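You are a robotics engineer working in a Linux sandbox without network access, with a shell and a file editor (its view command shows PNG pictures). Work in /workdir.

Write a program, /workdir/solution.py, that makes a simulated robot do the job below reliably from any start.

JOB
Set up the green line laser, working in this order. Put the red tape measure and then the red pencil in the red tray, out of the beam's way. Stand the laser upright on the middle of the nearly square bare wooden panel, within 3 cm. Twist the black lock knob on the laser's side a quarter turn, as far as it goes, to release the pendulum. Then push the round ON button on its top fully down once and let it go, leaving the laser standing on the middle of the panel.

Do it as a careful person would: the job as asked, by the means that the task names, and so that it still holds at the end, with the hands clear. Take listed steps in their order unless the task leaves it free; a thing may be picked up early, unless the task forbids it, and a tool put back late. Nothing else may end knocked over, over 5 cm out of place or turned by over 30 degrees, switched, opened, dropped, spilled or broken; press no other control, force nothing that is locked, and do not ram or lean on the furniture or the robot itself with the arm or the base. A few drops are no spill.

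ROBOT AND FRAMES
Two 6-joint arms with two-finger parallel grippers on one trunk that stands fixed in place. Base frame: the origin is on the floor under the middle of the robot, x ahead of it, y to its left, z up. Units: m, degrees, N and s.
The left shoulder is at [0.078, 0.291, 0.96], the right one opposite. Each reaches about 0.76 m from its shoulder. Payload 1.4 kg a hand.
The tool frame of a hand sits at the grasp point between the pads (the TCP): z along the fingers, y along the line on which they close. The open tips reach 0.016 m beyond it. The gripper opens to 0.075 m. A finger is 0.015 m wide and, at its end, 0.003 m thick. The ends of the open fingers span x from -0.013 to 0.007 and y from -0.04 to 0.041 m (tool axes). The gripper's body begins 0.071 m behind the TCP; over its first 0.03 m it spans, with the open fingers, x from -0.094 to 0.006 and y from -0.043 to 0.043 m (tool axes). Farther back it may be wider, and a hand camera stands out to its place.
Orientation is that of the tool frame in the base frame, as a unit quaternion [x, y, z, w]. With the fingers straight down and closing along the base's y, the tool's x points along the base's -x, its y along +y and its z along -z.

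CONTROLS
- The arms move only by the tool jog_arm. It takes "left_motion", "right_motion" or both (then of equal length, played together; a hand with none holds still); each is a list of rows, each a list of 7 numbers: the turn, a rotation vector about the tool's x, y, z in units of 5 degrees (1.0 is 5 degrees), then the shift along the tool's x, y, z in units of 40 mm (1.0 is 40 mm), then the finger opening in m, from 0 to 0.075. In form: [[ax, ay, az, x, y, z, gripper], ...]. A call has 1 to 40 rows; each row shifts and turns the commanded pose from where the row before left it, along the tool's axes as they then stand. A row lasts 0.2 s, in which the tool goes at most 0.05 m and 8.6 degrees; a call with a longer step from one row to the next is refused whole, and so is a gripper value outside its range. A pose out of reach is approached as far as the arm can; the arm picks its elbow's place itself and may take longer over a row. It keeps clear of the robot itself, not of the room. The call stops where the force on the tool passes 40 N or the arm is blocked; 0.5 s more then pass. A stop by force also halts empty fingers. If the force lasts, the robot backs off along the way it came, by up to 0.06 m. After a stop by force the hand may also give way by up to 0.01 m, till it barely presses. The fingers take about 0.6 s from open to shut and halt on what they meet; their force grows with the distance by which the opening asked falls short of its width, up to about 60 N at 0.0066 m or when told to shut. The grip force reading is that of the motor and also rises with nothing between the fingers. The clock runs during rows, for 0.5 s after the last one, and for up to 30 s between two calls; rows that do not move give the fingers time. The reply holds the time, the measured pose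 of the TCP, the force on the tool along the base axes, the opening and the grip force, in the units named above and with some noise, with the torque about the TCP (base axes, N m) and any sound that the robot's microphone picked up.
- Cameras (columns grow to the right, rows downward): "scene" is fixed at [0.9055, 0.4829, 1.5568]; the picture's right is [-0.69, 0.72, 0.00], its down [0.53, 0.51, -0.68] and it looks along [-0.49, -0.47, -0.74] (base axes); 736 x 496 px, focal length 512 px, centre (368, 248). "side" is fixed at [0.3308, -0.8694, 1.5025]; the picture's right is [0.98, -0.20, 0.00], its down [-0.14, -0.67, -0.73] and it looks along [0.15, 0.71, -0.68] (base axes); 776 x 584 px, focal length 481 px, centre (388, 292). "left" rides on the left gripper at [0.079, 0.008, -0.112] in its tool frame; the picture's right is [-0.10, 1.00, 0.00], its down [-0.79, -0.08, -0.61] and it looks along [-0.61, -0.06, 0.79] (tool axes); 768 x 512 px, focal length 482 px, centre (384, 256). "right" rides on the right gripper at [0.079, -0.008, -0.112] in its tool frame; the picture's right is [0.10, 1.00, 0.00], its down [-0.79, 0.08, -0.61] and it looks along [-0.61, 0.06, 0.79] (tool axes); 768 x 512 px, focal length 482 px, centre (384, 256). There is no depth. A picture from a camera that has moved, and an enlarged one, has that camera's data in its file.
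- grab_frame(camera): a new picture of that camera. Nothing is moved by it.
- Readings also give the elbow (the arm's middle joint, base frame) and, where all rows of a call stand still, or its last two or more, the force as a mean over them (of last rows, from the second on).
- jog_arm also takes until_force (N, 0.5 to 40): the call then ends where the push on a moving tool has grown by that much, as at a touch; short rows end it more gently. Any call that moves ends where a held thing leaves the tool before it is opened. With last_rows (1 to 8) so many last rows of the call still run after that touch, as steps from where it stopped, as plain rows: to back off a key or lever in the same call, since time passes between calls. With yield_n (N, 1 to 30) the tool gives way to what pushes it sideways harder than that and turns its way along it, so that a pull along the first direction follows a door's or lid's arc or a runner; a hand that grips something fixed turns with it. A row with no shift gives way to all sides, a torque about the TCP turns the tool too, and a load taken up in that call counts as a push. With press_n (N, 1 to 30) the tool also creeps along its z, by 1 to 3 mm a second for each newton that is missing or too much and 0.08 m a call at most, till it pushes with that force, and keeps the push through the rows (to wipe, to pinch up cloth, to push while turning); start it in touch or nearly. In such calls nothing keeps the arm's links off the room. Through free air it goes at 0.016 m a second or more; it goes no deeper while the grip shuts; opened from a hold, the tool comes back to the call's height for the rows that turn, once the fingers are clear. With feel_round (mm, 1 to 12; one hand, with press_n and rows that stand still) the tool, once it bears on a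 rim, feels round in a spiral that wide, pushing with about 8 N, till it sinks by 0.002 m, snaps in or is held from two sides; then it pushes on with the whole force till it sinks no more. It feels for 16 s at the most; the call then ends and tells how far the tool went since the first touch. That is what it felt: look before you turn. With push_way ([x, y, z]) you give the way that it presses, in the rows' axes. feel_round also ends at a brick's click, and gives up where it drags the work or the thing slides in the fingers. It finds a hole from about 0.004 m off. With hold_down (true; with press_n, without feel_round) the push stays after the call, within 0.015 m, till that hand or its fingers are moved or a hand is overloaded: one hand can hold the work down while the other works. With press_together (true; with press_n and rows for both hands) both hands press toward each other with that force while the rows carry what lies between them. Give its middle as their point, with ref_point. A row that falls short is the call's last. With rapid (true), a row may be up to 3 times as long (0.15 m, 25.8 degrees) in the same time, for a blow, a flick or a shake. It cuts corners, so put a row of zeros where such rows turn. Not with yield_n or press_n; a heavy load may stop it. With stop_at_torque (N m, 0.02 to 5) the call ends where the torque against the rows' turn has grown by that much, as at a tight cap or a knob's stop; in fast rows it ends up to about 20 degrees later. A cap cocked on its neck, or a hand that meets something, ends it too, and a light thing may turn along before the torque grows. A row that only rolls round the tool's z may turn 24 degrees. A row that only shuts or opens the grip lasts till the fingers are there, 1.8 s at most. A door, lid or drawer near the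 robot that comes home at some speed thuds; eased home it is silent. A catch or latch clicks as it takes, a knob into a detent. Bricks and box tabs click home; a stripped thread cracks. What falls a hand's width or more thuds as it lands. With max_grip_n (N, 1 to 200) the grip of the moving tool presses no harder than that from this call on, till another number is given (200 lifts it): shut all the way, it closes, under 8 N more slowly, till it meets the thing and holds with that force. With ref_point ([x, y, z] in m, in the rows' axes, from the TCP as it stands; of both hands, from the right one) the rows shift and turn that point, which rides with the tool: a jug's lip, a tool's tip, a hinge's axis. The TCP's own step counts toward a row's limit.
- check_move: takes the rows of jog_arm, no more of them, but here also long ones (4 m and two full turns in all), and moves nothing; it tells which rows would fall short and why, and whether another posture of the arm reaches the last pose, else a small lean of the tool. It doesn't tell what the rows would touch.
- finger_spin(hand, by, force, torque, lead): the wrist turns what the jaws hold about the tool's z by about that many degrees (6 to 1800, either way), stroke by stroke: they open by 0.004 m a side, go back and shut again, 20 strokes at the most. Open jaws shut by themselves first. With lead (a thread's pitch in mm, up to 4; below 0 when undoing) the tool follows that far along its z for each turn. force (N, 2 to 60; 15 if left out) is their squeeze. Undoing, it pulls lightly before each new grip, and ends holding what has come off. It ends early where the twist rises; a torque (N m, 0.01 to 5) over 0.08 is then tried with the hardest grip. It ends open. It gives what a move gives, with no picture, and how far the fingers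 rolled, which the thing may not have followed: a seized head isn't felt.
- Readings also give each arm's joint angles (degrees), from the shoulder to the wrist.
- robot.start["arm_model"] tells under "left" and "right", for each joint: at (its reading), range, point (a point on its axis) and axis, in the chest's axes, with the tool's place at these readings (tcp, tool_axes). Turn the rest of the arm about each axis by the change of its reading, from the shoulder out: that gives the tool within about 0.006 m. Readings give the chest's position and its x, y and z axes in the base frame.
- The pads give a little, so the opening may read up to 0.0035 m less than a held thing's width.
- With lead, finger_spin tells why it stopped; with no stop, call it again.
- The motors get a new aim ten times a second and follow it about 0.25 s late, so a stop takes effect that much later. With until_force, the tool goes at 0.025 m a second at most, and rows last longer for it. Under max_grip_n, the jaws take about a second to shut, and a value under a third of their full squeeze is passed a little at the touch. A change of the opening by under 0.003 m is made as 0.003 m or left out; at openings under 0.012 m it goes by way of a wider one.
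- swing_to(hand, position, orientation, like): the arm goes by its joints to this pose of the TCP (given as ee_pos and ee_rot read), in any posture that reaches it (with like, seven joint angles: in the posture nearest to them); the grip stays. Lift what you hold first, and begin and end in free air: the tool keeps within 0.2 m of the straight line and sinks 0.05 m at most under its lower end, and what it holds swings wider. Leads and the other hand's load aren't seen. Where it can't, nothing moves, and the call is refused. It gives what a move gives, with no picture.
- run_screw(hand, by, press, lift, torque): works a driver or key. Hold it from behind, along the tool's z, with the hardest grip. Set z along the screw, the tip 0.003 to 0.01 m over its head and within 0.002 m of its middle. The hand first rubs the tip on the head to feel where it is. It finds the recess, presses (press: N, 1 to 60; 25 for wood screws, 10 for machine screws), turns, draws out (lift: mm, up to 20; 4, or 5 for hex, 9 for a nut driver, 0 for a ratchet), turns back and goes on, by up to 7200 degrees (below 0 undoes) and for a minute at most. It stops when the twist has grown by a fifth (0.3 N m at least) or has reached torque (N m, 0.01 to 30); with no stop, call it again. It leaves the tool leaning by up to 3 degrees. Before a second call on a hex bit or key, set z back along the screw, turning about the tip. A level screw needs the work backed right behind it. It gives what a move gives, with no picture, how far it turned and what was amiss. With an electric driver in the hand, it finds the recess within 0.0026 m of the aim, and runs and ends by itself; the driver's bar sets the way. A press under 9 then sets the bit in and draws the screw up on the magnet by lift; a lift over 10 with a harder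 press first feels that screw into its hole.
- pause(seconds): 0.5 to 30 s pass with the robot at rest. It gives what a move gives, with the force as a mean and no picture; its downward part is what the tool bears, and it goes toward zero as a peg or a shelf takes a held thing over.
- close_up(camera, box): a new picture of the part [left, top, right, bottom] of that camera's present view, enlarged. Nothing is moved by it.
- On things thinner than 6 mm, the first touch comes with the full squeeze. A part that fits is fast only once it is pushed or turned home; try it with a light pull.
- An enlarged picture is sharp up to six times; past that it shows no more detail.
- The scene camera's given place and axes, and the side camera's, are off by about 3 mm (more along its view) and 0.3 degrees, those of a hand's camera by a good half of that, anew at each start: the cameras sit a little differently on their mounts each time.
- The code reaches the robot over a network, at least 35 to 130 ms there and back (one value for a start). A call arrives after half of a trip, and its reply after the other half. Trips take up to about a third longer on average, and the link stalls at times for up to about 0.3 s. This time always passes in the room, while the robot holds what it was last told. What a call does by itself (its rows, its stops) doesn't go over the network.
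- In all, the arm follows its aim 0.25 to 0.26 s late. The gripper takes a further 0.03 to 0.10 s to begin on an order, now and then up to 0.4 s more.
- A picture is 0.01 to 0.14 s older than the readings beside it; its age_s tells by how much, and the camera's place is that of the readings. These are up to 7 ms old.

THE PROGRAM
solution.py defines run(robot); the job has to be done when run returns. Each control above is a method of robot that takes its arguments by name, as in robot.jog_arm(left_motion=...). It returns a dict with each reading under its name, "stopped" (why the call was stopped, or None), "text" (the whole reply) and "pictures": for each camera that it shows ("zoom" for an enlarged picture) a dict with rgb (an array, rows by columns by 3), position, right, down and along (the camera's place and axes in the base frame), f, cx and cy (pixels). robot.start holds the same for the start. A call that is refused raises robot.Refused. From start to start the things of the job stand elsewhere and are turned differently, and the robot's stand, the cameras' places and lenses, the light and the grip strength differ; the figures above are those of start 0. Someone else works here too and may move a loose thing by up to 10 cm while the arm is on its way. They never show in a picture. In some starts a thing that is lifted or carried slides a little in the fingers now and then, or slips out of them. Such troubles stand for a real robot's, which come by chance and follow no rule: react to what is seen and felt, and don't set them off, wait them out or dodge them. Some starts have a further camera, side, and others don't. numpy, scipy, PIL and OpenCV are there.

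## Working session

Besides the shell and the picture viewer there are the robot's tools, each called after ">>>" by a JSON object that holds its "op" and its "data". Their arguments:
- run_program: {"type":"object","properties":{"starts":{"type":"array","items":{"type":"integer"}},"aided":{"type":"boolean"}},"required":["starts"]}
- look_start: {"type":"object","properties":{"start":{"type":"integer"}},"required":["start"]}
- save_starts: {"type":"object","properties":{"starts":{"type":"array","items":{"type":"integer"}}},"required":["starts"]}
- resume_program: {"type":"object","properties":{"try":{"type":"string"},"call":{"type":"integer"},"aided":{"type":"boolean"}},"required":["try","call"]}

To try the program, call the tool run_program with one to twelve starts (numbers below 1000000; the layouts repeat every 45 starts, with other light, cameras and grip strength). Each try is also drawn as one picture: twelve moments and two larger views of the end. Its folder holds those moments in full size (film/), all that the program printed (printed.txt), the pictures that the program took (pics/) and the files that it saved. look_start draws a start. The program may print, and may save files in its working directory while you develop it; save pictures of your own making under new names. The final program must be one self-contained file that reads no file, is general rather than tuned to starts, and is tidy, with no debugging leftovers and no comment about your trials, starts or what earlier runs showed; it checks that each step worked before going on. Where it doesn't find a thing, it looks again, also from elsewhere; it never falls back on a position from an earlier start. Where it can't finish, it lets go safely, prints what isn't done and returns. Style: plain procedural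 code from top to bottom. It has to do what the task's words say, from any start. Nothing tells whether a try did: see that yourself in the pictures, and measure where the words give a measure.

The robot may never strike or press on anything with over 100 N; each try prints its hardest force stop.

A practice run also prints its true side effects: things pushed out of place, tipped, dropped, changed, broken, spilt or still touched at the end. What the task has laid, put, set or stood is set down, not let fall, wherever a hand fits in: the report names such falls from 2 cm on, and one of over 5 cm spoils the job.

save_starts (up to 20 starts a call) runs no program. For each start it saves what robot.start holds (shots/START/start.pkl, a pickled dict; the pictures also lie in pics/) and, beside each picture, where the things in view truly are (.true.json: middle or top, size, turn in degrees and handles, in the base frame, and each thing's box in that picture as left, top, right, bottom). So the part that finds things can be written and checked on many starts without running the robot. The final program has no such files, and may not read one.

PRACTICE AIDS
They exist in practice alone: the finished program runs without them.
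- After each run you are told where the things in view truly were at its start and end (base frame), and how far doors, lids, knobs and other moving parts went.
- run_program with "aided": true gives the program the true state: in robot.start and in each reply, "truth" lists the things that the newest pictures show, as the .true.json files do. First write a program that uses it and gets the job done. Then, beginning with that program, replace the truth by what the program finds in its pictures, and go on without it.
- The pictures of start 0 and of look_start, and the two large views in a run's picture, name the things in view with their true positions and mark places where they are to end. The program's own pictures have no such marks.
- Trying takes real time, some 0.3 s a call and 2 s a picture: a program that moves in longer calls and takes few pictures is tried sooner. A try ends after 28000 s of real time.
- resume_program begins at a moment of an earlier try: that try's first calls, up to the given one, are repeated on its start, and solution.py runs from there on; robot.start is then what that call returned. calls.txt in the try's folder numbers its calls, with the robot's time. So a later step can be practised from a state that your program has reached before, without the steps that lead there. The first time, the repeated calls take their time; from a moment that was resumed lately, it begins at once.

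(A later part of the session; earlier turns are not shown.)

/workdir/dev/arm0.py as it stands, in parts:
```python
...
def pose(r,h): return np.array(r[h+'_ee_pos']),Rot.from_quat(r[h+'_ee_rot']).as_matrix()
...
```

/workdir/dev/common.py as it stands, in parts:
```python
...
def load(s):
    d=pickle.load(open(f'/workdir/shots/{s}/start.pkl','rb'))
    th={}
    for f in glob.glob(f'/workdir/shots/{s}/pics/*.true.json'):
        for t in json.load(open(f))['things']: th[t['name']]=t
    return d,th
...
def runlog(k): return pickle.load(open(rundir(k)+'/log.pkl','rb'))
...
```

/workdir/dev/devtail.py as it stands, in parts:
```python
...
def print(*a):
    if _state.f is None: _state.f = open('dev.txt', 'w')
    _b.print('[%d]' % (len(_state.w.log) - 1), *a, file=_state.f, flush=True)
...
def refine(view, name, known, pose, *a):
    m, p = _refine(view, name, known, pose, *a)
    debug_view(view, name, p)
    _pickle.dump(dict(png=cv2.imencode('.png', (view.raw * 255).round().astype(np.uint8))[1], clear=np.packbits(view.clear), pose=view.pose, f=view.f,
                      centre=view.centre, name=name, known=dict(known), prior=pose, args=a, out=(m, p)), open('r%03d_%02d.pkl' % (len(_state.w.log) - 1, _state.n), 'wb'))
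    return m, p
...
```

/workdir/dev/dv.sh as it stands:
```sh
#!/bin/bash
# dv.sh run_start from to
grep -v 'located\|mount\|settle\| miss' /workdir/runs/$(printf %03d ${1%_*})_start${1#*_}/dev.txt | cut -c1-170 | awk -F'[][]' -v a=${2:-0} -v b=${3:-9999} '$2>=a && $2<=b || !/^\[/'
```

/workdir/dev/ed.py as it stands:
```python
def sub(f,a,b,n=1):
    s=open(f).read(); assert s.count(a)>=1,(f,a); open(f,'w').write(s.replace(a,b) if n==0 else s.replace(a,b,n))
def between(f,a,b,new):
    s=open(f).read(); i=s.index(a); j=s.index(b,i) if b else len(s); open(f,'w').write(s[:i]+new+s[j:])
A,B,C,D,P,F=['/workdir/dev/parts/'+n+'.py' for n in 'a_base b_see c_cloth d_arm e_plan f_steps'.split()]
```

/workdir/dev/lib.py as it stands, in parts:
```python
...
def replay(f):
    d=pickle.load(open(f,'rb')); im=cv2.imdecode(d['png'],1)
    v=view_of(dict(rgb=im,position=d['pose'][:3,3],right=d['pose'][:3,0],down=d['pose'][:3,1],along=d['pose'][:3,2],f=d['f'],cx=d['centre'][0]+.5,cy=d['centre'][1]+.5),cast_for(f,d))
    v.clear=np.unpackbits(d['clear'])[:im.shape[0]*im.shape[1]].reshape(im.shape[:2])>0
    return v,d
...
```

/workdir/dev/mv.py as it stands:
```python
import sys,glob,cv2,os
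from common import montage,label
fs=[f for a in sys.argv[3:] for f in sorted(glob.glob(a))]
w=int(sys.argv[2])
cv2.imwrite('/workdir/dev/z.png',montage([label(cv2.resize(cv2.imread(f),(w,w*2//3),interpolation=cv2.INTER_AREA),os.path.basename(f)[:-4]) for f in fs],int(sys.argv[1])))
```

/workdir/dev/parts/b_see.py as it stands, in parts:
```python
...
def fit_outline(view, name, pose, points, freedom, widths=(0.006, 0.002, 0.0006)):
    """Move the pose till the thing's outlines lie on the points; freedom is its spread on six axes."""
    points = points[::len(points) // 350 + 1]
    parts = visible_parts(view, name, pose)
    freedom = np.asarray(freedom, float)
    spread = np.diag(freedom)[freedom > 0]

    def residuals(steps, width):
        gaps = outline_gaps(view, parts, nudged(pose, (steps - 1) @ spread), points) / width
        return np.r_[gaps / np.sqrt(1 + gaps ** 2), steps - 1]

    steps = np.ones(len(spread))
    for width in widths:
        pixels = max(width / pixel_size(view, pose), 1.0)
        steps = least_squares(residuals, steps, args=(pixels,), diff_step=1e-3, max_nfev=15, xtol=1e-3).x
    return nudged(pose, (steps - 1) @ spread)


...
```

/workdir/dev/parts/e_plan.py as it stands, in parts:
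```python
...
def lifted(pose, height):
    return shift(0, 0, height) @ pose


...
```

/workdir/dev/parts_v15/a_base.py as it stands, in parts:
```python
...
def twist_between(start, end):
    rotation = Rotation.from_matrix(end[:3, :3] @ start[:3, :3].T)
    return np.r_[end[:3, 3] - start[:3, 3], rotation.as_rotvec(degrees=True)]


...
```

>>> {"op": "run_program", "data": {"starts": [155,147,148,150,151,152,153,154]}}

```text
start 155: the program ran to its end; ended at 244 s after 182 calls; force stops 0; side effects: none; picture: runs/022_start155/film.png
truly, at the start (base frame, m): tape measure middle [0.562, -0.219, 0.737], turned 82.0 degrees; coffee pod tray middle [0.551, -0.485, 0.745], turned 101.0 degrees; carpenter's pencil middle [0.467, -0.226, 0.724], turned -81.0 degrees; line laser middle [0.659, 0.135, 0.77], turned -52.0 degrees; bare wood panel middle [0.59, -0.04, 0.729], turned 180.0 degrees; laser pendulum lock middle [0.616, 0.101, 0.778], turned to 0.0 degrees (shut 0.0, open 90.0); line laser power button middle [0.671, 0.144, 0.822], slid to -0.0 (shut 0.0, open 0.004)
truly, at the end (base frame, m): tape measure middle [0.525, -0.527, 0.741], turned 86.0 degrees; coffee pod tray middle [0.549, -0.487, 0.745], turned 101.0 degrees; carpenter's pencil middle [0.562, -0.468, 0.728], turned -48.0 degrees; line laser middle [0.587, -0.038, 0.788], turned -83.0 degrees; bare wood panel middle [0.59, -0.04, 0.729], turned 180.0 degrees; laser pendulum lock middle [0.533, -0.044, 0.796], turned to 89.9 degrees (shut 0.0, open 90.0); line laser power button middle [0.602, -0.036, 0.84], slid to -0.0 (shut 0.0, open 0.004)
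truly, parts that move: laser pendulum lock turns from 0 (shut) to 90 (open) degrees: 0 at the start, 0 to 90 on the way, 89.9 at the end; line laser power button slides from 0 (shut) to 4 (open) mm: -0 at the start, -0 to 4 on the way, -0 at the end; cordless orbital sander switch turns from 0 (shut) to 50 (open) degrees: -0 at the start, -0 to -0 on the way, -0 at the end; cordless orbital sander dust fan turns from 0 (shut) to 360 (open) degrees: 0 at the start, 0 to 0 on the way, 0 at the end; drywall screw slides from 0 (shut) to 21 (open) mm: 0 at the start, 0 to 21 on the way, 0 at the end; battery pack test button slides from 0 (shut) to 4 (open) mm: -0 at the start, -0 to -0 on the way, -0 at the end; battery pack release latch turns from 0 (shut) to 14 (open) degrees: -0 at the start, -0 to -0 on the way, -0 at the end; cordless drill driver trigger slides from 0 (shut) to 8 (open) mm: -0 at the start, -0 to -0 on the way, -0 at the end

start 147: the program ran to its end; ended at 256 s after 176 calls; force stops 0; side effects: none; picture: runs/022_start147/film.png
truly, at the start (base frame, m): tape measure middle [0.438, -0.213, 0.737], turned 97.0 degrees; coffee pod tray middle [0.438, -0.451, 0.745], turned 67.0 degrees; carpenter's pencil middle [0.416, -0.147, 0.724], turned 178.0 degrees; line laser middle [0.473, 0.167, 0.77], turned 99.0 degrees; bare wood panel middle [0.48, -0.006, 0.729], turned 79.0 degrees; laser pendulum lock middle [0.527, 0.176, 0.778], turned to 0.0 degrees (shut 0.0, open 90.0); line laser power button middle [0.458, 0.164, 0.822], slid to -0.0 (shut 0.0, open 0.004); cordless orbital sander switch middle [0.64, 0.16, 0.786], turned to -0.0 degrees (shut 0.0, open 50.0); drywall screw middle [0.675, -0.14,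 0.78], slid to 0.0 (shut 0.0, open 0.021); drywall screw middle [0.675, -0.06, 0.78], slid to 0.0 (shut 0.0, open 0.021); drywall screw middle [0.675, -0.22, 0.78], slid to 0.0 (shut 0.0, open 0.021); cordless orbital sander dust fan middle [0.69, 0.16, 0.742], turned to 0.0 degrees (shut 0.0, open 360.0); cordless orbital sander middle [0.721, 0.16, 0.779], turned -90.0 degrees
truly, at the end (base frame, m): tape measure middle [0.482, -0.427, 0.741], turned 82.0 degrees; coffee pod tray middle [0.436, -0.451, 0.745], turned 67.0 degrees; carpenter's pencil middle [0.402, -0.452, 0.728], turned -113.0 degrees; line laser middle [0.48, -0.007, 0.788], turned -52.0 degrees; bare wood panel middle [0.48, -0.006, 0.729], turned 79.0 degrees; laser pendulum lock middle [0.438, -0.041, 0.796], turned to 90.0 degrees (shut 0.0, open 90.0); line laser power button middle [0.492, 0.002, 0.84], slid to -0.0 (shut 0.0, open 0.004)
truly, parts that move: laser pendulum lock turns from 0 (shut) to 90 (open) degrees: 0 at the start, 0 to 90 on the way, 90 at the end; line laser power button slides from 0 (shut) to 4 (open) mm: -0 at the start, -0 to 4 on the way, -0 at the end; cordless orbital sander switch turns from 0 (shut) to 50 (open) degrees: -0 at the start, -0 to -0 on the way, -0 at the end; drywall screw slides from 0 (shut) to 21 (open) mm: 0 at the start, 0 to 21 on the way, 0 at the end; cordless orbital sander dust fan turns from 0 (shut) to 360 (open) degrees: 0 at the start, 0 to 0 on the way, 0 at the end; battery pack test button slides from 0 (shut) to 4 (open) mm: -0 at the start, -0 to -0 on the way, -0 at the end; battery pack release latch turns from 0 (shut) to 14 (open) degrees: -0 at the start, -0 to -0 on the way, -0 at the end; cordless drill driver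 trigger slides from 0 (shut) to 8 (open) mm: -0 at the start, -0 to -0 on the way, -0 at the end

start 148: the program ran to its end; ended at 245 s after 172 calls; force stops 0; side effects: none; picture: runs/022_start148/film.png
truly, at the start (base frame, m): tape measure middle [0.437, -0.231, 0.737], turned -60.0 degrees; coffee pod tray middle [0.458, -0.43, 0.745], turned -86.0 degrees; carpenter's pencil middle [0.55, -0.15, 0.724], turned -8.0 degrees; line laser middle [0.532, 0.212, 0.77], turned -138.0 degrees; bare wood panel middle [0.486, -0.009, 0.729], turned -6.0 degrees; laser pendulum lock middle [0.496, 0.252, 0.778], turned to 0.0 degrees (shut 0.0, open 90.0); line laser power button middle [0.542, 0.201, 0.822], slid to -0.0 (shut 0.0, open 0.004)
truly, at the end (base frame, m): tape measure middle [0.496, -0.471, 0.741], turned -85.0 degrees; coffee pod tray middle [0.458, -0.43, 0.745], turned -86.0 degrees; carpenter's pencil middle [0.417, -0.443, 0.728], turned -86.0 degrees; line laser middle [0.486, -0.008, 0.788], turned -122.0 degrees; bare wood panel middle [0.486, -0.009, 0.729], turned -6.0 degrees; laser pendulum lock middle [0.44, 0.021, 0.796], turned to 90.0 degrees (shut 0.0, open 90.0); line laser power button middle [0.498, -0.016, 0.84], slid to -0.0 (shut 0.0, open 0.004)
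truly, parts that move: laser pendulum lock turns from 0 (shut) to 90 (open) degrees: 0 at the start, 0 to 90 on the way, 90 at the end; line laser power button slides from 0 (shut) to 4 (open) mm: -0 at the start, -0 to 4 on the way, -0 at the end; cordless orbital sander switch turns from 0 (shut) to 50 (open) degrees: -0 at the start, -0 to -0 on the way, -0 at the end; drywall screw slides from 0 (shut) to 21 (open) mm: 0 at the start, 0 to 21 on the way, 21 at the end; cordless orbital sander dust fan turns from 0 (shut) to 360 (open) degrees: 0 at the start, 0 to 0 on the way, 0 at the end; battery pack test button slides from 0 (shut) to 4 (open) mm: -0 at the start, -0 to -0 on the way, -0 at the end; battery pack release latch turns from 0 (shut) to 14 (open) degrees: -0 at the start, -0 to -0 on the way, -0 at the end; cordless drill driver trigger slides from 0 (shut) to 8 (open) mm: -0 at the start, -0 to -0 on the way, -0 at the end

start 150: the program ran to its end; ended at 248 s after 176 calls; force stops 0; side effects: none; picture: runs/022_start150/film.png
truly, at the start (base frame, m): tape measure middle [0.475, -0.231, 0.737], turned 81.0 degrees; coffee pod tray middle [0.457, -0.42, 0.745], turned 15.0 degrees; carpenter's pencil middle [0.476, -0.167, 0.724], turned 180.0 degrees; line laser middle [0.41, 0.227, 0.77], turned -111.0 degrees; bare wood panel middle [0.472, 0.012, 0.729], turned 66.0 degrees; laser pendulum lock middle [0.359, 0.246, 0.778], turned to 0.0 degrees (shut 0.0, open 90.0); line laser power button middle [0.424, 0.222, 0.822], slid to -0.0 (shut 0.0, open 0.004); cordless orbital sander switch middle [0.64, 0.16, 0.786], turned to -0.0 degrees (shut 0.0, open 50.0); battery pack test button middle [0.634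, -0.41, 0.738], slid to -0.0 (shut 0.0, open 0.004)
truly, at the end (base frame, m): tape measure middle [0.523, -0.425, 0.741], turned 87.0 degrees; coffee pod tray middle [0.457, -0.419, 0.745], turned 15.0 degrees; carpenter's pencil middle [0.436, -0.396, 0.728], turned -150.0 degrees; line laser middle [0.477, 0.014, 0.788], turned -130.0 degrees; bare wood panel middle [0.472, 0.012, 0.729], turned 66.0 degrees; laser pendulum lock middle [0.435, 0.049, 0.796], turned to 90.0 degrees (shut 0.0, open 90.0); line laser power button middle [0.488, 0.005, 0.84], slid to -0.0 (shut 0.0, open 0.004)
truly, parts that move: laser pendulum lock turns from 0 (shut) to 90 (open) degrees: 0 at the start, 0 to 90 on the way, 90 at the end; line laser power button slides from 0 (shut) to 4 (open) mm: -0 at the start, -0 to 4 on the way, -0 at the end; cordless orbital sander switch turns from 0 (shut) to 50 (open) degrees: -0 at the start, -0 to -0 on the way, -0 at the end; battery pack test button slides from 0 (shut) to 4 (open) mm: -0 at the start, -0 to -0 on the way, -0 at the end; cordless orbital sander dust fan turns from 0 (shut) to 360 (open) degrees: 0 at the start, 0 to 0 on the way, 0 at the end; drywall screw slides from 0 (shut) to 21 (open) mm: 0 at the start, 0 to 21 on the way, 0 at the end; battery pack release latch turns from 0 (shut) to 14 (open) degrees: -0 at the start, -0 to -0 on the way, -0 at the end; cordless drill driver trigger slides from 0 (shut) to 8 (open) mm: -0 at the start, -0 to -0 on the way, -0 at the end

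start 151: the program ran to its end; ended at 239 s after 177 calls; force stops 0; side effects: none; picture: runs/022_start151/film.png
truly, at the start (base frame, m): tape measure middle [0.5, -0.254, 0.737], turned 80.0 degrees; coffee pod tray middle [0.519, -0.49, 0.745], turned -65.0 degrees; carpenter's pencil middle [0.518, -0.14, 0.724], turned -180.0 degrees; line laser middle [0.499, 0.286, 0.77], turned -136.0 degrees; bare wood panel middle [0.558, 0.0, 0.729], turned -179.0 degrees; laser pendulum lock middle [0.462, 0.325, 0.778], turned to 0.0 degrees (shut 0.0, open 90.0); line laser power button middle [0.509, 0.275, 0.822], slid to -0.0 (shut 0.0, open 0.004); cordless orbital sander switch middle [0.69, 0.16, 0.786], turned to -0.0 degrees (shut 0.0, open 50.0)
truly, at the end (base frame, m): tape measure middle [0.51, -0.54, 0.741], turned 99.0 degrees; coffee pod tray middle [0.519, -0.49, 0.745], turned -65.0 degrees; carpenter's pencil middle [0.552, -0.463, 0.728], turned 130.0 degrees; line laser middle [0.559, -0.001, 0.788], turned -122.0 degrees; bare wood panel middle [0.558, 0.0, 0.729], turned -179.0 degrees; laser pendulum lock middle [0.514, 0.028, 0.796], turned to 90.0 degrees (shut 0.0, open 90.0); line laser power button middle [0.572, -0.009, 0.84], slid to -0.0 (shut 0.0, open 0.004)
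truly, parts that move: laser pendulum lock turns from 0 (shut) to 90 (open) degrees: 0 at the start, 0 to 90 on the way, 90 at the end; line laser power button slides from 0 (shut) to 4 (open) mm: -0 at the start, -0 to 4 on the way, -0 at the end; cordless orbital sander switch turns from 0 (shut) to 50 (open) degrees: -0 at the start, -0 to -0 on the way, -0 at the end; cordless orbital sander dust fan turns from 0 (shut) to 360 (open) degrees: 0 at the start, 0 to 0 on the way, 0 at the end; drywall screw slides from 0 (shut) to 21 (open) mm: 0 at the start, 0 to 21 on the way, 21 at the end; battery pack test button slides from 0 (shut) to 4 (open) mm: -0 at the start, -0 to -0 on the way, -0 at the end; battery pack release latch turns from 0 (shut) to 14 (open) degrees: -0 at the start, -0 to -0 on the way, -0 at the end; cordless drill driver trigger slides from 0 (shut) to 8 (open) mm: -0 at the start, -0 to -0 on the way, -0 at the end

start 152: the program ran to its end; ended at 225 s after 163 calls; force stops 0; side effects: none; picture: runs/022_start152/film.png
truly, at the start (base frame, m): tape measure middle [0.497, -0.16, 0.737], turned -166.0 degrees; coffee pod tray middle [0.498, -0.356, 0.745], turned 86.0 degrees; carpenter's pencil middle [0.468, -0.09, 0.724], turned 180.0 degrees; line laser middle [0.407, 0.261, 0.77], turned -81.0 degrees; bare wood panel middle [0.477, 0.07, 0.729], turned -53.0 degrees; laser pendulum lock middle [0.354, 0.252, 0.778], turned to 0.0 degrees (shut 0.0, open 90.0); line laser power button middle [0.422, 0.263, 0.822], slid to -0.0 (shut 0.0, open 0.004); cordless orbital sander switch middle [0.64, 0.21, 0.786], turned to -0.0 degrees (shut 0.0, open 50.0); battery pack test button middle [0.634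, -0.36, 0.738], slid to -0.0 (shut 0.0, open 0.004); cordless orbital sander dust fan middle [0.69, 0.21, 0.742], turned to 0.0 degrees (shut 0.0, open 360.0); cordless orbital sander middle [0.721, 0.21, 0.779], turned -90.0 degrees
truly, at the end (base frame, m): tape measure middle [0.469, -0.311, 0.741], turned -171.0 degrees; coffee pod tray middle [0.498, -0.356, 0.745], turned 86.0 degrees; carpenter's pencil middle [0.537, -0.371, 0.728], turned -109.0 degrees; line laser middle [0.476, 0.073, 0.788], turned -121.0 degrees; bare wood panel middle [0.477, 0.07, 0.729], turned -53.0 degrees; laser pendulum lock middle [0.43, 0.101, 0.796], turned to 90.0 degrees (shut 0.0, open 90.0); line laser power button middle [0.489, 0.065, 0.84], slid to -0.0 (shut 0.0, open 0.004)
truly, parts that move: laser pendulum lock turns from 0 (shut) to 90 (open) degrees: 0 at the start, 0 to 90 on the way, 90 at the end; line laser power button slides from 0 (shut) to 4 (open) mm: -0 at the start, -0 to 4 on the way, -0 at the end; cordless orbital sander switch turns from 0 (shut) to 50 (open) degrees: -0 at the start, -0 to -0 on the way, -0 at the end; battery pack test button slides from 0 (shut) to 4 (open) mm: -0 at the start, -0 to -0 on the way, -0 at the end; cordless orbital sander dust fan turns from 0 (shut) to 360 (open) degrees: 0 at the start, 0 to 0 on the way, 0 at the end; drywall screw slides from 0 (shut) to 21 (open) mm: 0 at the start, 0 to 21 on the way, 0 at the end; battery pack release latch turns from 0 (shut) to 14 (open) degrees: -0 at the start, -0 to -0 on the way, -0 at the end; cordless drill driver trigger slides from 0 (shut) to 8 (open) mm: -0 at the start, -0 to -0 on the way, -0 at the end

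start 153: the program ran to its end; ended at 240 s after 170 calls; force stops 0; side effects: none; picture: runs/022_start153/film.png
truly, at the start (base frame, m): tape measure middle [0.534, -0.189, 0.737], turned -4.0 degrees; coffee pod tray middle [0.459, -0.399, 0.745], turned 14.0 degrees; carpenter's pencil middle [0.405, -0.149, 0.724], turned 34.0 degrees; line laser middle [0.393, 0.342, 0.77], turned 167.0 degrees; bare wood panel middle [0.441, 0.047, 0.729], turned 102.0 degrees; laser pendulum lock middle [0.405, 0.395, 0.778], turned to 0.0 degrees (shut 0.0, open 90.0); line laser power button middle [0.39, 0.327, 0.822], slid to -0.0 (shut 0.0, open 0.004); cordless orbital sander switch middle [0.64, 0.21, 0.786], turned to -0.0 degrees (shut 0.0, open 50.0); battery pack test button middle [0.634, -0.36, 0.738], slid to -0.0 (shut 0.0, open 0.004); battery pack middle [0.656, -0.33, 0.75], turned -90.0 degrees; battery pack release latch middle [0.652, -0.279, 0.75], turned to -0.0 degrees (shut 0.0, open 14.0); cordless orbital sander dust fan middle [0.69, 0.21, 0.742], turned to 0.0 degrees (shut 0.0, open 360.0); cordless orbital sander middle [0.721, 0.21, 0.779], turned -90.0 degrees
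truly, at the end (base frame, m): tape measure middle [0.52, -0.408, 0.741], turned 0.0 degrees; coffee pod tray middle [0.457, -0.398, 0.745], turned 14.0 degrees; carpenter's pencil middle [0.442, -0.4, 0.728], turned 58.0 degrees; line laser middle [0.43, 0.168, 0.782], turned -109.0 degrees; bare wood panel middle [0.441, 0.046, 0.729], turned 102.0 degrees; laser pendulum lock middle [0.378, 0.186, 0.783], turned to 0.0 degrees (shut 0.0, open 90.0); line laser power button middle [0.441, 0.175, 0.834], slid to -0.0 (shut 0.0, open 0.004)
truly, parts that move: laser pendulum lock turns from 0 (shut) to 90 (open) degrees: 0 at the start, 0 to 0 on the way, 0 at the end; line laser power button slides from 0 (shut) to 4 (open) mm: -0 at the start, -0 to -0 on the way, -0 at the end; cordless orbital sander switch turns from 0 (shut) to 50 (open) degrees: -0 at the start, -0 to -0 on the way, -0 at the end; battery pack test button slides from 0 (shut) to 4 (open) mm: -0 at the start, -0 to -0 on the way, -0 at the end; battery pack release latch turns from 0 (shut) to 14 (open) degrees: -0 at the start, -0 to -0 on the way, -0 at the end; cordless orbital sander dust fan turns from 0 (shut) to 360 (open) degrees: 0 at the start, 0 to 0 on the way, 0 at the end; drywall screw slides from 0 (shut) to 21 (open) mm: 0 at the start, 0 to 21 on the way, 21 at the end; cordless drill driver trigger slides from 0 (shut) to 8 (open) mm: -0 at the start, -0 to -0 on the way, -0 at the end
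Stopped, as the laser is nowhere to be seen. Not done: laser on the panel, knob twisted, button pushed, laser left on the middle of the panel.

start 154: the program ran to its end; ended at 238 s after 175 calls; force stops 0; side effects: none; picture: runs/022_start154/film.png
truly, at the start (base frame, m): tape measure middle [0.596, -0.206, 0.737], turned 39.0 degrees; coffee pod tray middle [0.523, -0.383, 0.745], turned 177.0 degrees; carpenter's pencil middle [0.467, -0.123, 0.724], turned 88.0 degrees; line laser middle [0.597, 0.201, 0.77], turned -75.0 degrees; bare wood panel middle [0.599, -0.017, 0.729], turned 94.0 degrees; laser pendulum lock middle [0.545, 0.187, 0.778], turned to 0.0 degrees (shut 0.0, open 90.0); line laser power button middle [0.612, 0.205, 0.822], slid to -0.0 (shut 0.0, open 0.004)
truly, at the end (base frame, m): tape measure middle [0.584, -0.408, 0.741], turned 60.0 degrees; coffee pod tray middle [0.522, -0.383, 0.745], turned 177.0 degrees; carpenter's pencil middle [0.508, -0.379, 0.728], turned 42.0 degrees; line laser middle [0.604, -0.016, 0.788], turned -113.0 degrees; bare wood panel middle [0.599, -0.017, 0.729], turned 94.0 degrees; laser pendulum lock middle [0.554, 0.005, 0.796], turned to 90.0 degrees (shut 0.0, open 90.0); line laser power button middle [0.618, -0.022, 0.84], slid to -0.0 (shut 0.0, open 0.004)
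truly, parts that move: laser pendulum lock turns from 0 (shut) to 90 (open) degrees: 0 at the start, 0 to 90 on the way, 90 at the end; line laser power button slides from 0 (shut) to 4 (open) mm: -0 at the start, -0 to 4 on the way, -0 at the end; cordless orbital sander switch turns from 0 (shut) to 50 (open) degrees: -0 at the start, -0 to -0 on the way, -0 at the end; cordless orbital sander dust fan turns from 0 (shut) to 360 (open) degrees: 0 at the start, 0 to 0 on the way, 0 at the end; drywall screw slides from 0 (shut) to 21 (open) mm: 0 at the start, 0 to 21 on the way, 21 at the end; battery pack test button slides from 0 (shut) to 4 (open) mm: -0 at the start, -0 to -0 on the way, -0 at the end; battery pack release latch turns from 0 (shut) to 14 (open) degrees: -0 at the start, -0 to -0 on the way, -0 at the end; cordless drill driver trigger slides from 0 (shut) to 8 (open) mm: -0 at the start, -0 to -0 on the way, -0 at the end
```

```bash
cd /workdir/dev; python an.py 17
```

```text
(no output)
```

```bash
cd /workdir/dev; python an.py 22; ./dv.sh 22_153 100 135; python mv.py 3 600 '../runs/022_start153/v11[0-9]*laser*' '../runs/022_start153/v12[0-9]*laser*'
```

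```text
== 022_start147
   [95] confirm laser f482 0.08 [-0.6 2.4 -0.8 -8.8] [0.4755 0.1691] 0.72 90.6
   [95] failure noted
   [98] confirm laser f2272 0.22 [-0.1 30.7 0.1 -2.3] [0.4761 0.1974] 0.7209 97.1
   tar0.4/0.3 per0.8/0.4 r1.00 c174 lal2.3/0.3 c228 lal2.4/0.6 c1 twr0.6 -45 45 c1 prl0.7 pT/-3.9 p1/-4.3 L5.9 c1
== 022_start148
   side tar0.6/0.4 per1.0/0.2 r1.00 c225 lal0.5/0.2 c4 twl0.2 -45 45 c2 prr0.7 pT/-3.3 p1/-3.5 L5.9 c2
== 022_start150
   [70] confirm pencil f482 0.0 [-0. 0. 0. 0.] [ 0.4855 -0.1626] 0.72 -0.2
   [72] failure noted
   [74] confirm pencil f2514 0.0 [0. 0. 0. 0.] [ 0.4855 -0.1626] 0.72 -0.2
   [114] width laser 0.0699 [-4.1 -1.2 -0.1]
   [117] hold 0.57 [-4.7 1.8 -2.7 0.4 0.5 0.2] 0.0699
   [145] turned [-3.6 -5.4 4.6 -0.8 -0.2 -0.4] 0.0076 [-4.8, 2.0, 6.6] [-0.17, 0.35, -0.14]
   [151] miss [ 4.1 4.6 -2.4 1. -0.3 -0.2] 68
   [151] confirm laser f482 0.61 [ 4.1 -1.9 0.1 -1.6] [0.4791 0.0162] 0.7377 -129.5
   tar0.6/0.2 per0.6/0.3 per0.8/0.5 r1.00 c223 lal0.5/0.1 c4 twl0.3 -45 45 c6 prl0.6 pT/-3.1 p1/-3.5 L0.0 c5
== 022_start151
   [66] miss [ 1.7 5.1 -2.8 0.4 0.3 -0.2] 44
   [118] hold 0.83 [-4.8 3. -4.2 2.5 4.4 0.7] 0.0697
   [132] miss [-4.5 4.6 4.2 -0.1 0.7 -0.4] 28
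   side tar0.3/0.1 per0.7/0.3 r1.00 c292 lal0.4/0.3 c3 twl0.0 -45 45 c2 prr2.0 pT/-3.1 p1/-3.6 L5.9 c2
== 022_start152
   [48] miss [ 5. 2.4 -3.1 0.2 -0.2 0.3] 36
   [64] confirm pencil f3249 0.62 [ 0. -0.4 0. 0.2] [ 0.4781 -0.0935] 0.72 0.2
   [88] miss [-1.6 -6.2 5.5 0.2 0.1 -0.4] 39
   [128] miss [-36.5 57. 20.1 0.3 0.9 0.4] 17
   [139] confirm laser f482 0.6 [-0.5 1.1 0.2 -1.2] [0.4757 0.0691] 0.7381 -121.1
   tar1.0/0.9 per0.8/0.3 r1.00 c201 lal0.5/0.0 c0 twl0.3 -44 45 c1 prl0.4 pT/-2.1 p1/-2.4 L5.2 c1
== 022_start153
   [47] confirm tape f482 0.0 [-0. 0. 0. 0.] [ 0.5258 -0.198 ] 0.72 -4.3
   [49] failure noted
   [51] confirm tape f3137 0.0 [ 0. -0. 0. 0.] [ 0.5258 -0.198 ] 0.72 -4.3
   [120] hold 0.42 [-12.9 -14.1 -42.5 -5. 6.2 2. ] 0.0698
   [122] STOP None True [-6.5, 3.4, -5.7] [-25. 57. 48. 84. 5. 4.]
   [127] STOP None True [-4.4, 2.7, -1.8] [-25. 57. 48. 87. 6. 4.]
   [130] confirm laser f3134 0.39 [-13.8 19.1 -23.8 -4.3] [0.4171 0.1583] 0.7201 -114.2
   [132] confirm laser f3156 0.38 [ 0.9 1. 1.3 -0.5] [0.4178 0.1583] 0.7205 -114.2
   [141] confirm laser f482 0.45 [0. 0.1 0.2 0. ] [0.4276 0.1514] 0.7199 -111.1
   [150] confirm laser f482 0.33 [ 0.2 0.1 -0.5 -0. ] [0.4319 0.1617] 0.7205 74.7
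   tar0.6/0.1 tar0.7/0.2 per0.8/0.5 r1.00 c304 lal1.9/0.5
== 022_start154
   [40] confirm tray f2162 0.48 [-0.1 0. 0. -0. ] [ 0.5192 -0.3895] 0.723 -2.9
   [115] confirm panel f2259 0.5 [-0.1 0. 0. -0. ] [ 0.5954 -0.021 ] 0.7253 94.2
   [141] turned [-1.4 -5.7 5.2 -1.5 -0.4 -0.8] 0.0074 [-3.6, 2.5, 4.6] [-0.15, 0.38, -0.07]
   tar1.0/0.6 per0.7/0.4 r1.00 c219 lal0.5/0.4 c6 twl0.0 -45 45 c5 prr2.7 pT/-2.8 p1/-3.6 L4.5 c5
== 022_start155
   [63] confirm tray f1109 0.32 [-1.2 -1.7 2.1 -0. ] [ 0.5641 -0.5784] 0.7165 100.9
   [137] miss [-0.9 -2.6 -4.2 -0.5 -0.3 -0.1] 17
   [154] miss [ 8.4 1.1 -5.8 -1.2 0.3 -1.3] 20
[102] ridge 1.0
[104] confirm panel f2426 1.0 [ 0.  -0.1  0.  -0. ] [0.4352 0.0403] 0.7304 101.4
[105] confirm laser f3156 0.81 [0.2 0.3 0.5 0. ] [0.3899 0.3411] 0.7249 167.3
[105] off centre 0.3042
[105] plan laser left 1.9 0.5 140 [0.435 0.04  0.738]
[108] confirm laser f482 0.98 [-1.7 -2.6 -2.8 -0.3] [0.3882 0.3386] 0.7221 167.0
[111] confirm laser f482 0.99 [ 0.1  0.2  0.1 -0.1] [0.3883 0.3388] 0.7221 166.9
[114] confirm laser f482 0.95 [ 0.1  0.3 -0.1  0.1] [0.3884 0.3391] 0.7221 167.0
[117] width laser 0.0698 [-0.9 -0.  -1.3]
[120] hold 0.42 [-12.9 -14.1 -42.5  -5.    6.2   2. ] 0.0698
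[122]   STOP None True [-6.5, 3.4, -5.7] [-25.  57.  48.  84.   5.   4.]
[127]   STOP None True [-4.4, 2.7, -1.8] [-25.  57.  48.  87.   6.   4.]
[129] confirm panel f2426 0.78 [ 0.3 -0.7  0.  -0.1] [0.4355 0.0397] 0.7293 101.3
[130] confirm laser f3134 0.39 [-13.8  19.1 -23.8  -4.3] [0.4171 0.1583] 0.7201 -114.2
[132] confirm laser f3156 0.38 [ 0.9  1.   1.3 -0.5] [0.4178 0.1583] 0.7205 -114.2Traceback (most recent call last):
  File "/workdir/dev/an.py", line 18, in <module>
    elif k=='lamp': brief.append('L%.1f'%(float(w[2])/float(w[3])))
                                          ~~~~~~~~~~~^~~~~~~~~~~~
ZeroDivisionError: float division by zero
```

View /workdir/dev/z.png

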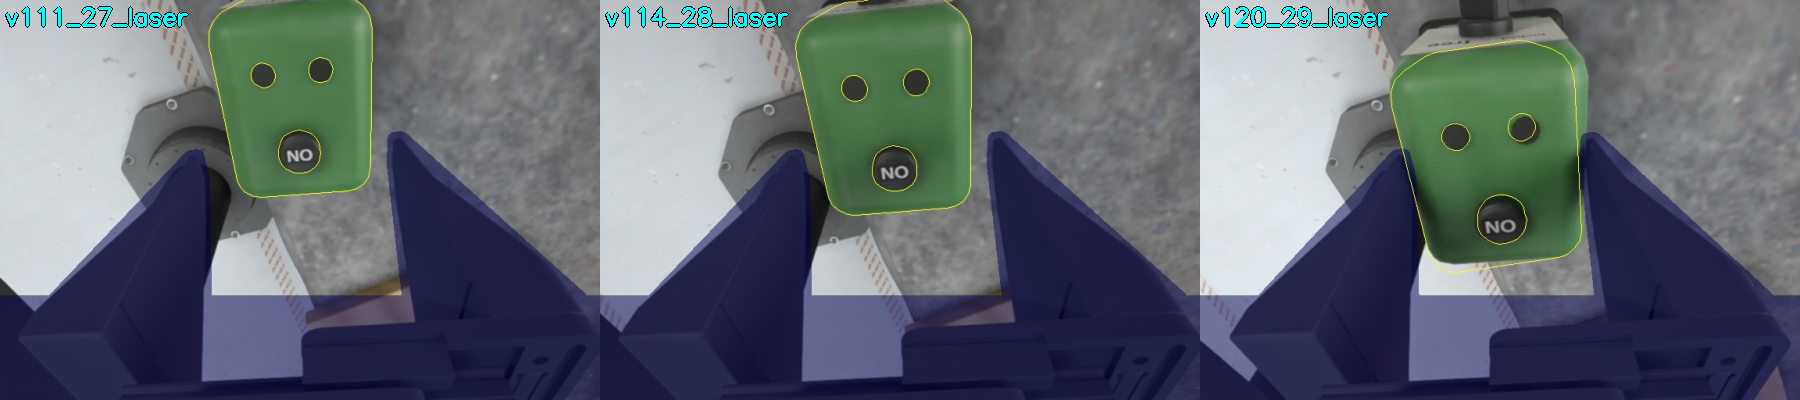

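```bash
cd /workdir/dev; sed -i "s|float(w\[2\])/float(w\[3\])|float(w[2])/(float(w[3])+.005)|" an.py; ./dv.sh 15_99 105 200 | grep -v 'confirm\|off c'; grep -h ' hold ' ../runs/01[3-9]*/dev.txt ../runs/02*/dev.txt | python -c "
import sys,re,numpy as np
for l in sys.stdin:
    v=[float(x) for x in re.findall(r'-?\d+\.?\d*',l)]
    if np.linalg.norm(v[2:5])>6: print(l.strip())
"; grep -n 'HEARD' ../runs/01[3-9]*/dev.txt ../runs/02*/dev.txt | grep -v 'click$'; python - <<'EOF'
from lib import *
L=runlog('15_99')
for i in range(105,135):
    n,kw,r=L[i]
    if n=='jog_arm': print(i,len(kw.get('left_motion',kw.get('right_motion'))),r['time_s'],r['left_ee_pos'],r['left_grip_width'],r['left_gripper_force'],r['stopped'])
print()
L=runlog('22_153')
for i in range(115,130):
    n,kw,r=L[i]
    if n=='jog_arm': print(i,len(kw.get('left_motion',kw.get('right_motion'))),r['time_s'],r['left_ee_pos'],r['left_grip_width'],r['left_gripper_force'],r['left_wrist_force'],r['stopped'])
EOF
```

```text
[106] width laser 0.0699 [-2.2 -0.4 -0.6]
[109] hold 0.91 [ 3.5  1.7  2.4  3.7 -3.9 -1.6] 0.0699
[111]   STOP stopped in row 6 (left hand): the held thing left the tool; the commanded pose is now the measured one False [-0.4, 0.4, -0.6] [-18.  30. 109.  -1.  35.  36.
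[116] plan laser left 3.5 -124 [ 0.541 -0.048  0.738]
[127] width laser 0.0699 [-1.2 -0.3 -0.4]
[130] hold 0.9 [ 3.   1.3  2.6  3.1 -3.4 -1.6] 0.0699
[132]   STOP stopped in row 7 (left hand): the held thing left the tool; the commanded pose is now the measured one False [0.8, 0.3, -0.1] [-21.  31. 109.  -6.  31.  30.]
[137] plan laser left 3.4 -116 [ 0.541 -0.048  0.738]
[148] width laser 0.0699 [-1.5 -1.1  0.9]
[151] hold 0.93 [-1.7  0.5  1.6  1.1 -1.5  0.9] 0.0699
[160] hold 0.85 [-1.3 -2.6 -7.9 -1.3  0.5 -1.4] 0.0699
[160] carried 0.0699 [13.4  6.9  3.9]
[165] down [-0.4 -0.2  4.1 -0.3  0.2 -0.1] [-14.3, 6.6, 0.3] 0.0699
[166] relaxed [-0.7 -0.3  3.2 -0.1  0.3 -0.3] [-6.0, 4.3, 0.7]
[171] plan laser right 1.0 -121 [ 0.541 -0.048  0.738]
[186] width laser 0.0699 [2.5 0.1 1.9]
[189] hold 0.97 [ 0.2  1.3  3.3 -0.   0.   0.5] 0.0699
[197] hold 0.97 [-0.2  0.3 -0.4  0.2  0.4  0.2] 0.0699
[197] carried 0.0699 [ 6.6  4.8 -5.3]
[200] down [ 0.5  1.   0.5  0.2 -0.3 -0. ] [1.7, 1.1, 0.5] 0.0699
[132] hold 0.51 [ 1.2 -2.9 -6.4 -2.4 -0.3  0.9] 0.0699
[126] hold 0.89 [-7.8  1.7 -4.7  1.8  5.5 -1.3] 0.0699
[135] hold 0.62 [-0.2  0.2 -7.  -6.  -1.   1.5] 0.0698
[139] hold 0.73 [-0.5 -0.3  9.   2.4 -6.1 -1. ] 0.0698
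[119] hold 0.74 [ 1.3 -0.8 -5.9 -0.6 -1.6 -0.2] 0.07
[160] hold 0.85 [-1.3 -2.6 -7.9 -1.3  0.5 -1.4] 0.0699
[120] hold 0.43 [  0.3  -6.  -15.4  -5.4   0.6   1.7] 0.0697
[118] hold 0.83 [-4.8  3.  -4.2  2.5  4.4  0.7] 0.0697
[120] hold 0.42 [-12.9 -14.1 -42.5  -5.    6.2   2. ] 0.0698
105 18 139.5 [0.5311, 0.2758, 0.7877] 0.075 0.1 None
106 4 141.1 [0.5316, 0.2757, 0.7878] 0.0699 51.9 None
107 8 143.3 [0.5154, 0.2759, 0.8104] 0.0699 52.2 None
108 1 144.0 [0.5154, 0.2759, 0.8107] 0.0699 52.1 None
110 2 145.2 [0.5289, 0.2764, 0.8298] 0.0699 52.1 None
111 40 147.3 [0.5496, 0.2236, 0.856] 0.0 40.4 stopped in row 6 (left hand): the held thing left the tool; the commanded pose is now the measured one
112 4 149.0 [0.5494, 0.2237, 0.8559] 0.0746 0.0 None
113 14 152.4 [0.477, 0.1813, 0.9186] 0.0746 0.0 None
114 13 155.6 [0.2604, 0.3906, 1.034] 0.0746 0.0 None
117 13 159.5 [0.444, 0.1761, 0.8694] 0.0746 0.1 None
118 1 160.3 [0.4439, 0.1759, 0.8693] 0.0746 0.1 None
120 3 162.4 [0.4729, 0.1982, 0.8421] 0.0746 0.1 None
121 1 163.2 [0.4729, 0.1982, 0.8421] 0.0746 0.1 None
123 1 164.8 [0.4817, 0.2028, 0.8346] 0.0746 0.1 None
124 1 165.6 [0.483, 0.2027, 0.8358] 0.0746 0.1 None
126 18 170.6 [0.5379, 0.2434, 0.7876] 0.0746 0.0 None
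127 4 172.2 [0.539, 0.2426, 0.7876] 0.0699 51.6 None
128 8 174.4 [0.5217, 0.2448, 0.8116] 0.0699 52.1 None
129 1 175.2 [0.5218, 0.2449, 0.8115] 0.0699 52.0 None
131 2 176.3 [0.5388, 0.2438, 0.829] 0.0699 51.5 None
132 40 178.8 [0.556, 0.1867, 0.858] 0.0 38.7 stopped in row 7 (left hand): the held thing left the tool; the commanded pose is now the measured one
133 4 180.6 [0.5559, 0.1867, 0.858] 0.0746 0.1 None
134 14 183.9 [0.477, 0.1559, 0.9204] 0.0746 0.0 None

115 1 142.5 [0.3927, 0.3342, 0.8467] 0.075 0.0 [0.5, -0.3, 1.2] None
116 15 146.0 [0.395, 0.34, 0.7851] 0.075 0.0 [-0.2, -0.6, 1.4] None
117 4 147.6 [0.3946, 0.3403, 0.785] 0.0698 50.0 [-1.6, -1.1, 2.6] None
118 6 149.9 [0.3889, 0.3402, 0.824] 0.0698 50.3 [0.3, -0.3, -5.6] None
119 1 150.6 [0.3889, 0.3402, 0.8241] 0.0698 49.5 [-1.0, -0.5, -6.4] None
121 4 152.2 [0.3938, 0.342, 0.8711] 0.0698 50.6 [4.9, -0.2, -4.9] None
122 40 159.0 [0.4348, 0.1449, 0.8676] 0.0698 50.0 [-6.5, 3.4, -5.7] None
123 4 160.4 [0.4319, 0.1449, 0.8517] 0.0698 49.5 [-6.5, 4.0, -2.3] None
124 4 161.8 [0.4303, 0.1457, 0.8503] 0.0698 50.0 [7.5, -3.7, 5.4] None
125 3 162.9 [0.4296, 0.146, 0.8508] 0.0698 50.0 [1.2, -0.6, -1.3] None
126 4 164.5 [0.427, 0.1496, 0.8536] 0.075 0.0 [-5.3, 3.2, -0.7] None
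127 12 165.6 [0.4272, 0.1461, 0.8725] 0.075 0.0 [-4.4, 2.7, -1.8] None
128 15 169.2 [0.2491, 0.3914, 1.0313] 0.075 0.0 [1.2, 0.5, 2.5] None
```

```bash
cd /workdir/dev; cat > e5.py <<'EOF'
from ed import *
sub(B,'''freedom is its spread on six axes."""''','''freedom is its spread on its own six axes."""''')
sub(B,"spread = np.diag(freedom)[freedom > 0]","spread = (np.diag(freedom) @ np.kron(np.eye(2), pose[:3, :3].T))[freedom > 0]")
EOF
python e5.py; cat > t20.py <<'EOF'
from lib import *
ims=[]
for f in sorted(glob.glob('/workdir/runs/01[4-9]_*/r*.pkl')+glob.glob('/workdir/runs/02*/r*.pkl')):
    d=pickle.load(open(f,'rb'))
    if d['name']!='laser' or d['args'][0][3]==0: continue
    v,d=replay(f); P=d['prior']; o=f[14:-4]+' old %.2f'%d['out'][0]
    for s in (0,0.015,0.03):
        m,Q=refine(v,'laser',d['known'],lifted(P,-s),(0.002,0.01,0.015,8,1.5,1.5))
        t=twist_between(np.eye(4),np.linalg.inv(P)@Q)*[1000,1000,1000,1,1,1]
        o+=' | %.2f %s'%(m,t.round(0).astype(int).tolist())
    print(o.replace(',',''))
EOF
python t20.py
```

```text
014_start110/r106_22 old 0.88 | 0.87 [0 2 1 1 0 0] | 0.91 [1 2 2 2 0 -1] | 0.94 [1 3 4 4 0 -1]
014_start110/r110_23 old 0.89 | 0.89 [1 -1 -1 -2 -1 -2] | 0.89 [1 0 -1 -1 -1 -2] | 0.89 [1 0 0 0 -1 -2]
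014_start133/r108_22 old 0.98 | 0.96 [0 3 2 0 0 0] | 0.98 [0 3 2 0 0 0] | 0.98 [0 3 2 0 0 0]
014_start133/r112_23 old 0.91 | 0.93 [0 0 0 0 0 0] | 0.97 [0 0 0 0 0 0] | 0.96 [0 0 0 0 0 0]
014_start95/r107_23 old 0.71 | 0.70 [0 1 -2 0 0 0] | 0.74 [-1 2 -1 0 0 -1] | 0.63 [-1 2 -1 1 0 -1]
014_start95/r111_24 old 0.82 | 0.83 [0 1 0 1 0 0] | 0.83 [0 1 0 1 0 0] | 0.83 [0 1 0 1 0 0]
014_start95/r135_30 old 0.62 | 0.81 [0 1 2 1 0 0] | 0.84 [0 1 2 0 0 1] | 0.91 [0 1 2 1 0 0]
014_start95/r139_31 old 0.73 | 0.80 [0 -1 9 7 -1 -1] | 0.90 [0 -1 9 7 -1 -1] | 0.95 [0 -1 9 7 -1 -1]
014_start97/r112_22 old 0.67 | 0.67 [0 -1 -2 0 0 1] | 0.66 [0 -1 -2 0 0 1] | 0.66 [0 -1 -2 0 0 1]
014_start97/r116_23 old 0.54 | 0.61 [0 1 0 0 0 0] | 0.62 [0 1 0 0 0 0] | 0.61 [0 1 1 0 0 0]
014_start98/r111_23 old 0.64 | 0.56 [0 1 -1 1 0 -1] | 0.57 [0 1 -1 0 0 -1] | 0.58 [0 1 -1 1 0 -1]
014_start98/r115_24 old 0.68 | 0.72 [0 0 0 0 0 0] | 0.72 [0 0 0 0 0 0] | 0.72 [0 0 0 0 0 0]
014_start98/r141_30 old 0.65 | 0.64 [0 1 1 0 0 0] | 0.65 [0 1 1 0 0 0] | 0.40 [2 4 -17 -5 1 1]
014_start98/r145_31 old 0.63 | 0.65 [0 0 0 0 0 0] | 0.66 [0 0 0 0 0 0] | 0.66 [0 0 0 0 0 0]
015_start135/r112_34 old 0.91 | 0.81 [0 -1 -2 0 0 -1] | 0.87 [0 -1 -2 0 0 -1] | 0.85 [0 -1 -2 0 0 -1]
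015_start135/r120_36 old 0.60 | 0.60 [1 -4 3 -4 -1 1] | 0.49 [1 -6 -5 -5 0 1] | 0.47 [1 -5 3 -4 -1 1]
015_start135/r143_42 old 0.98 | 0.98 [0 1 -1 0 0 1] | 0.98 [0 1 -1 0 0 1] | 0.98 [0 1 -1 0 0 1]
015_start135/r150_44 old 0.98 | 0.97 [0 0 0 0 0 0] | 0.98 [0 0 0 0 0 0] | 0.98 [0 0 0 0 0 0]
015_start136/r112_35 old 0.68 | 0.68 [-1 2 1 -1 0 0] | 0.69 [-1 2 1 -1 0 0] | 0.70 [-1 2 1 -1 0 0]
015_start136/r120_37 old 0.80 | 0.75 [0 1 1 0 0 0] | 0.75 [0 1 1 0 0 0] | 0.75 [0 1 1 0 0 0]
015_start145/r109_34 old 0.74 | 0.74 [0 0 -1 0 0 -1] | 0.75 [1 0 -1 0 0 -1] | 0.53 [1 -1 -20 0 0 -1]
015_start145/r116_36 old 0.72 | 0.74 [0 0 0 0 0 0] | 0.75 [0 0 0 0 0 0] | 0.53 [0 0 -18 0 0 0]
015_start146/r111_35 old 0.43 | 0.64 [0 0 1 0 0 0] | 0.64 [0 0 1 0 0 0] | 0.65 [0 0 1 0 0 0]
015_start146/r118_37 old 0.38 | 0.63 [-1 0 0 0 0 1] | 0.63 [-1 0 0 0 0 1] | 0.37 [-2 3 -17 -5 -1 -1]
015_start96/r112_35 old 0.92 | 0.92 [1 2 -3 0 0 0] | 0.93 [1 2 -3 0 0 0] | 0.89 [1 2 -3 0 0 0]
015_start96/r119_37 old 0.74 | 0.81 [0 2 -6 2 0 0] | 0.83 [-1 -1 -8 -1 1 0] | 0.65 [3 -11 -13 -8 -2 -1]
015_start99/r109_34 old 0.91 | 0.91 [1 0 0 -2 0 1] | 0.94 [1 0 0 -2 0 1] | 0.98 [0 -1 1 -3 0 0]
015_start99/r130_40 old 0.90 | 0.94 [0 -2 2 -4 -1 -1] | 0.99 [1 -1 1 -2 0 1] | 0.98 [1 -1 1 -2 0 1]
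015_start99/r151_46 old 0.93 | 0.82 [0 0 3 -3 -1 -1] | 0.84 [1 2 1 -1 0 1] | 0.85 [1 2 1 -1 0 1]
015_start99/r160_49 old 0.85 | 0.87 [-2 -3 -8 -1 0 -1] | 0.87 [-2 -3 -8 -1 0 -1] | 0.86 [-2 -3 -8 -1 0 -1]
015_start99/r189_55 old 0.97 | 0.97 [0 2 4 0 0 1] | 0.98 [0 1 4 0 0 1] | 0.98 [0 1 4 0 0 1]
015_start99/r197_57 old 0.97 | 0.96 [0 0 0 0 0 0] | 0.98 [0 0 0 0 0 0] | 0.97 [0 0 0 0 0 0]
016_start117/r115_36 old 0.47 | 0.48 [0 4 1 1 0 0] | 0.27 [1 -15 -7 -11 0 0] | 0.52 [0 4 1 1 0 0]
016_start117/r123_38 old 0.49 | 0.50 [-1 -1 0 0 0 0] | 0.52 [-1 -1 0 0 0 0] | 0.53 [-1 -1 0 0 0 0]
016_start137/r141_40 old 0.97 | 0.95 [1 2 -1 0 0 0] | 0.99 [1 2 -1 0 0 0] | 0.99 [1 2 -1 0 0 0]
016_start137/r148_42 old 0.97 | 0.93 [0 0 0 0 0 0] | 0.95 [0 0 0 0 0 0] | 0.94 [0 0 0 0 0 0]
016_start149/r165_50 old 0.85 | 0.92 [1 0 1 0 0 0] | 0.90 [1 0 1 0 0 0] | 0.90 [1 0 1 0 0 0]
016_start149/r172_52 old 0.96 | 0.97 [0 0 0 0 0 0] | 0.94 [0 0 0 0 0 0] | 0.95 [0 0 0 0 0 0]
016_start166/r111_35 old 0.99 | 0.99 [0 3 1 1 0 0] | 0.98 [0 3 1 1 0 0] | 0.91 [-1 1 1 0 0 -1]
016_start166/r120_37 old 0.43 | 0.43 [0 -7 -15 -5 0 1] | 0.46 [0 -7 -15 -5 0 1] | 0.46 [0 -7 -15 -5 0 1]
016_start166/r146_43 old 0.99 | 0.99 [-1 0 -1 1 1 0] | 0.99 [-1 1 -1 1 1 0] | 0.99 [-1 1 -1 1 1 0]
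016_start166/r154_45 old 0.94 | 0.95 [0 0 0 0 0 0] | 0.96 [0 0 0 0 0 0] | 0.96 [0 0 0 0 0 0]
016_start172/r127_39 old 0.97 | 0.97 [0 -1 0 0 0 0] | 0.99 [0 -1 -1 0 0 0] | 0.99 [0 -1 -1 0 0 0]
016_start172/r132_41 old 0.93 | 0.94 [0 0 0 0 0 0] | 0.99 [0 0 0 0 0 0] | 0.99 [0 0 0 0 0 0]
022_start147/r115_28 old 0.76 | 0.76 [0 1 1 0 0 0] | 0.77 [0 1 1 0 0 0] | 0.77 [0 1 1 0 0 1]
022_start147/r122_30 old 1.00 | 1.00 [0 0 -1 0 0 0] | 1.00 [0 0 -1 0 0 0] | 1.00 [0 0 -1 0 0 0]
022_start148/r111_35 old 0.62 | 0.63 [0 -2 -1 0 0 0] | 0.67 [0 -2 -1 0 0 0] | 0.72 [0 -1 0 0 0 0]
022_start148/r118_37 old 0.61 | 0.61 [0 0 0 0 0 0] | 0.65 [0 1 1 1 0 0] | 0.55 [2 -7 -5 -5 -2 -1]
022_start150/r117_29 old 0.57 | 0.57 [0 -5 -3 -1 0 0] | 0.58 [0 -5 -3 -1 0 0] | 0.50 [5 -18 -9 -10 -2 -3]
022_start150/r122_31 old 0.52 | 0.52 [0 2 1 1 0 0] | 0.52 [3 -11 -6 -8 -2 -1] | 0.29 [-2 14 -22 -6 -2 -3]
022_start151/r111_34 old 0.83 | 0.83 [1 0 -1 1 0 0] | 0.84 [1 0 -1 1 0 0] | 0.84 [1 0 -1 1 0 0]
022_start151/r118_36 old 0.83 | 0.79 [0 0 0 0 0 0] | 0.83 [0 0 0 0 0 0] | 0.83 [0 0 0 0 0 0]
022_start152/r105_24 old 0.58 | 0.58 [0 -1 -1 0 0 0] | 0.63 [1 -1 0 0 0 -1] | 0.67 [0 -1 -1 0 0 0]
022_start152/r111_26 old 0.62 | 0.62 [0 0 0 0 0 0] | 0.70 [0 0 0 0 0 0] | 0.45 [0 -1 -18 -1 0 -1]
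022_start153/r120_29 old 0.42 | 0.75 [0 1 -39 -1 0 0] | 0.75 [0 1 -39 -1 0 0] | 0.43 [5 16 -42 6 -3 2]
022_start154/r112_24 old 0.93 | 0.93 [1 1 0 0 0 1] | 0.96 [1 1 0 0 0 1] | 0.97 [1 1 0 0 0 1]
022_start154/r118_26 old 0.90 | 0.90 [0 1 1 1 0 0] | 0.90 [0 -2 -2 -2 0 0] | 0.96 [0 1 1 1 0 0]
022_start155/r117_35 old 0.89 | 0.89 [0 3 0 1 0 0] | 0.90 [0 3 0 1 0 0] | 0.90 [0 3 0 1 0 0]
022_start155/r125_37 old 0.88 | 0.88 [0 0 0 0 0 0] | 0.88 [0 0 0 0 0 0] | 0.89 [0 0 0 0 0 0]
```

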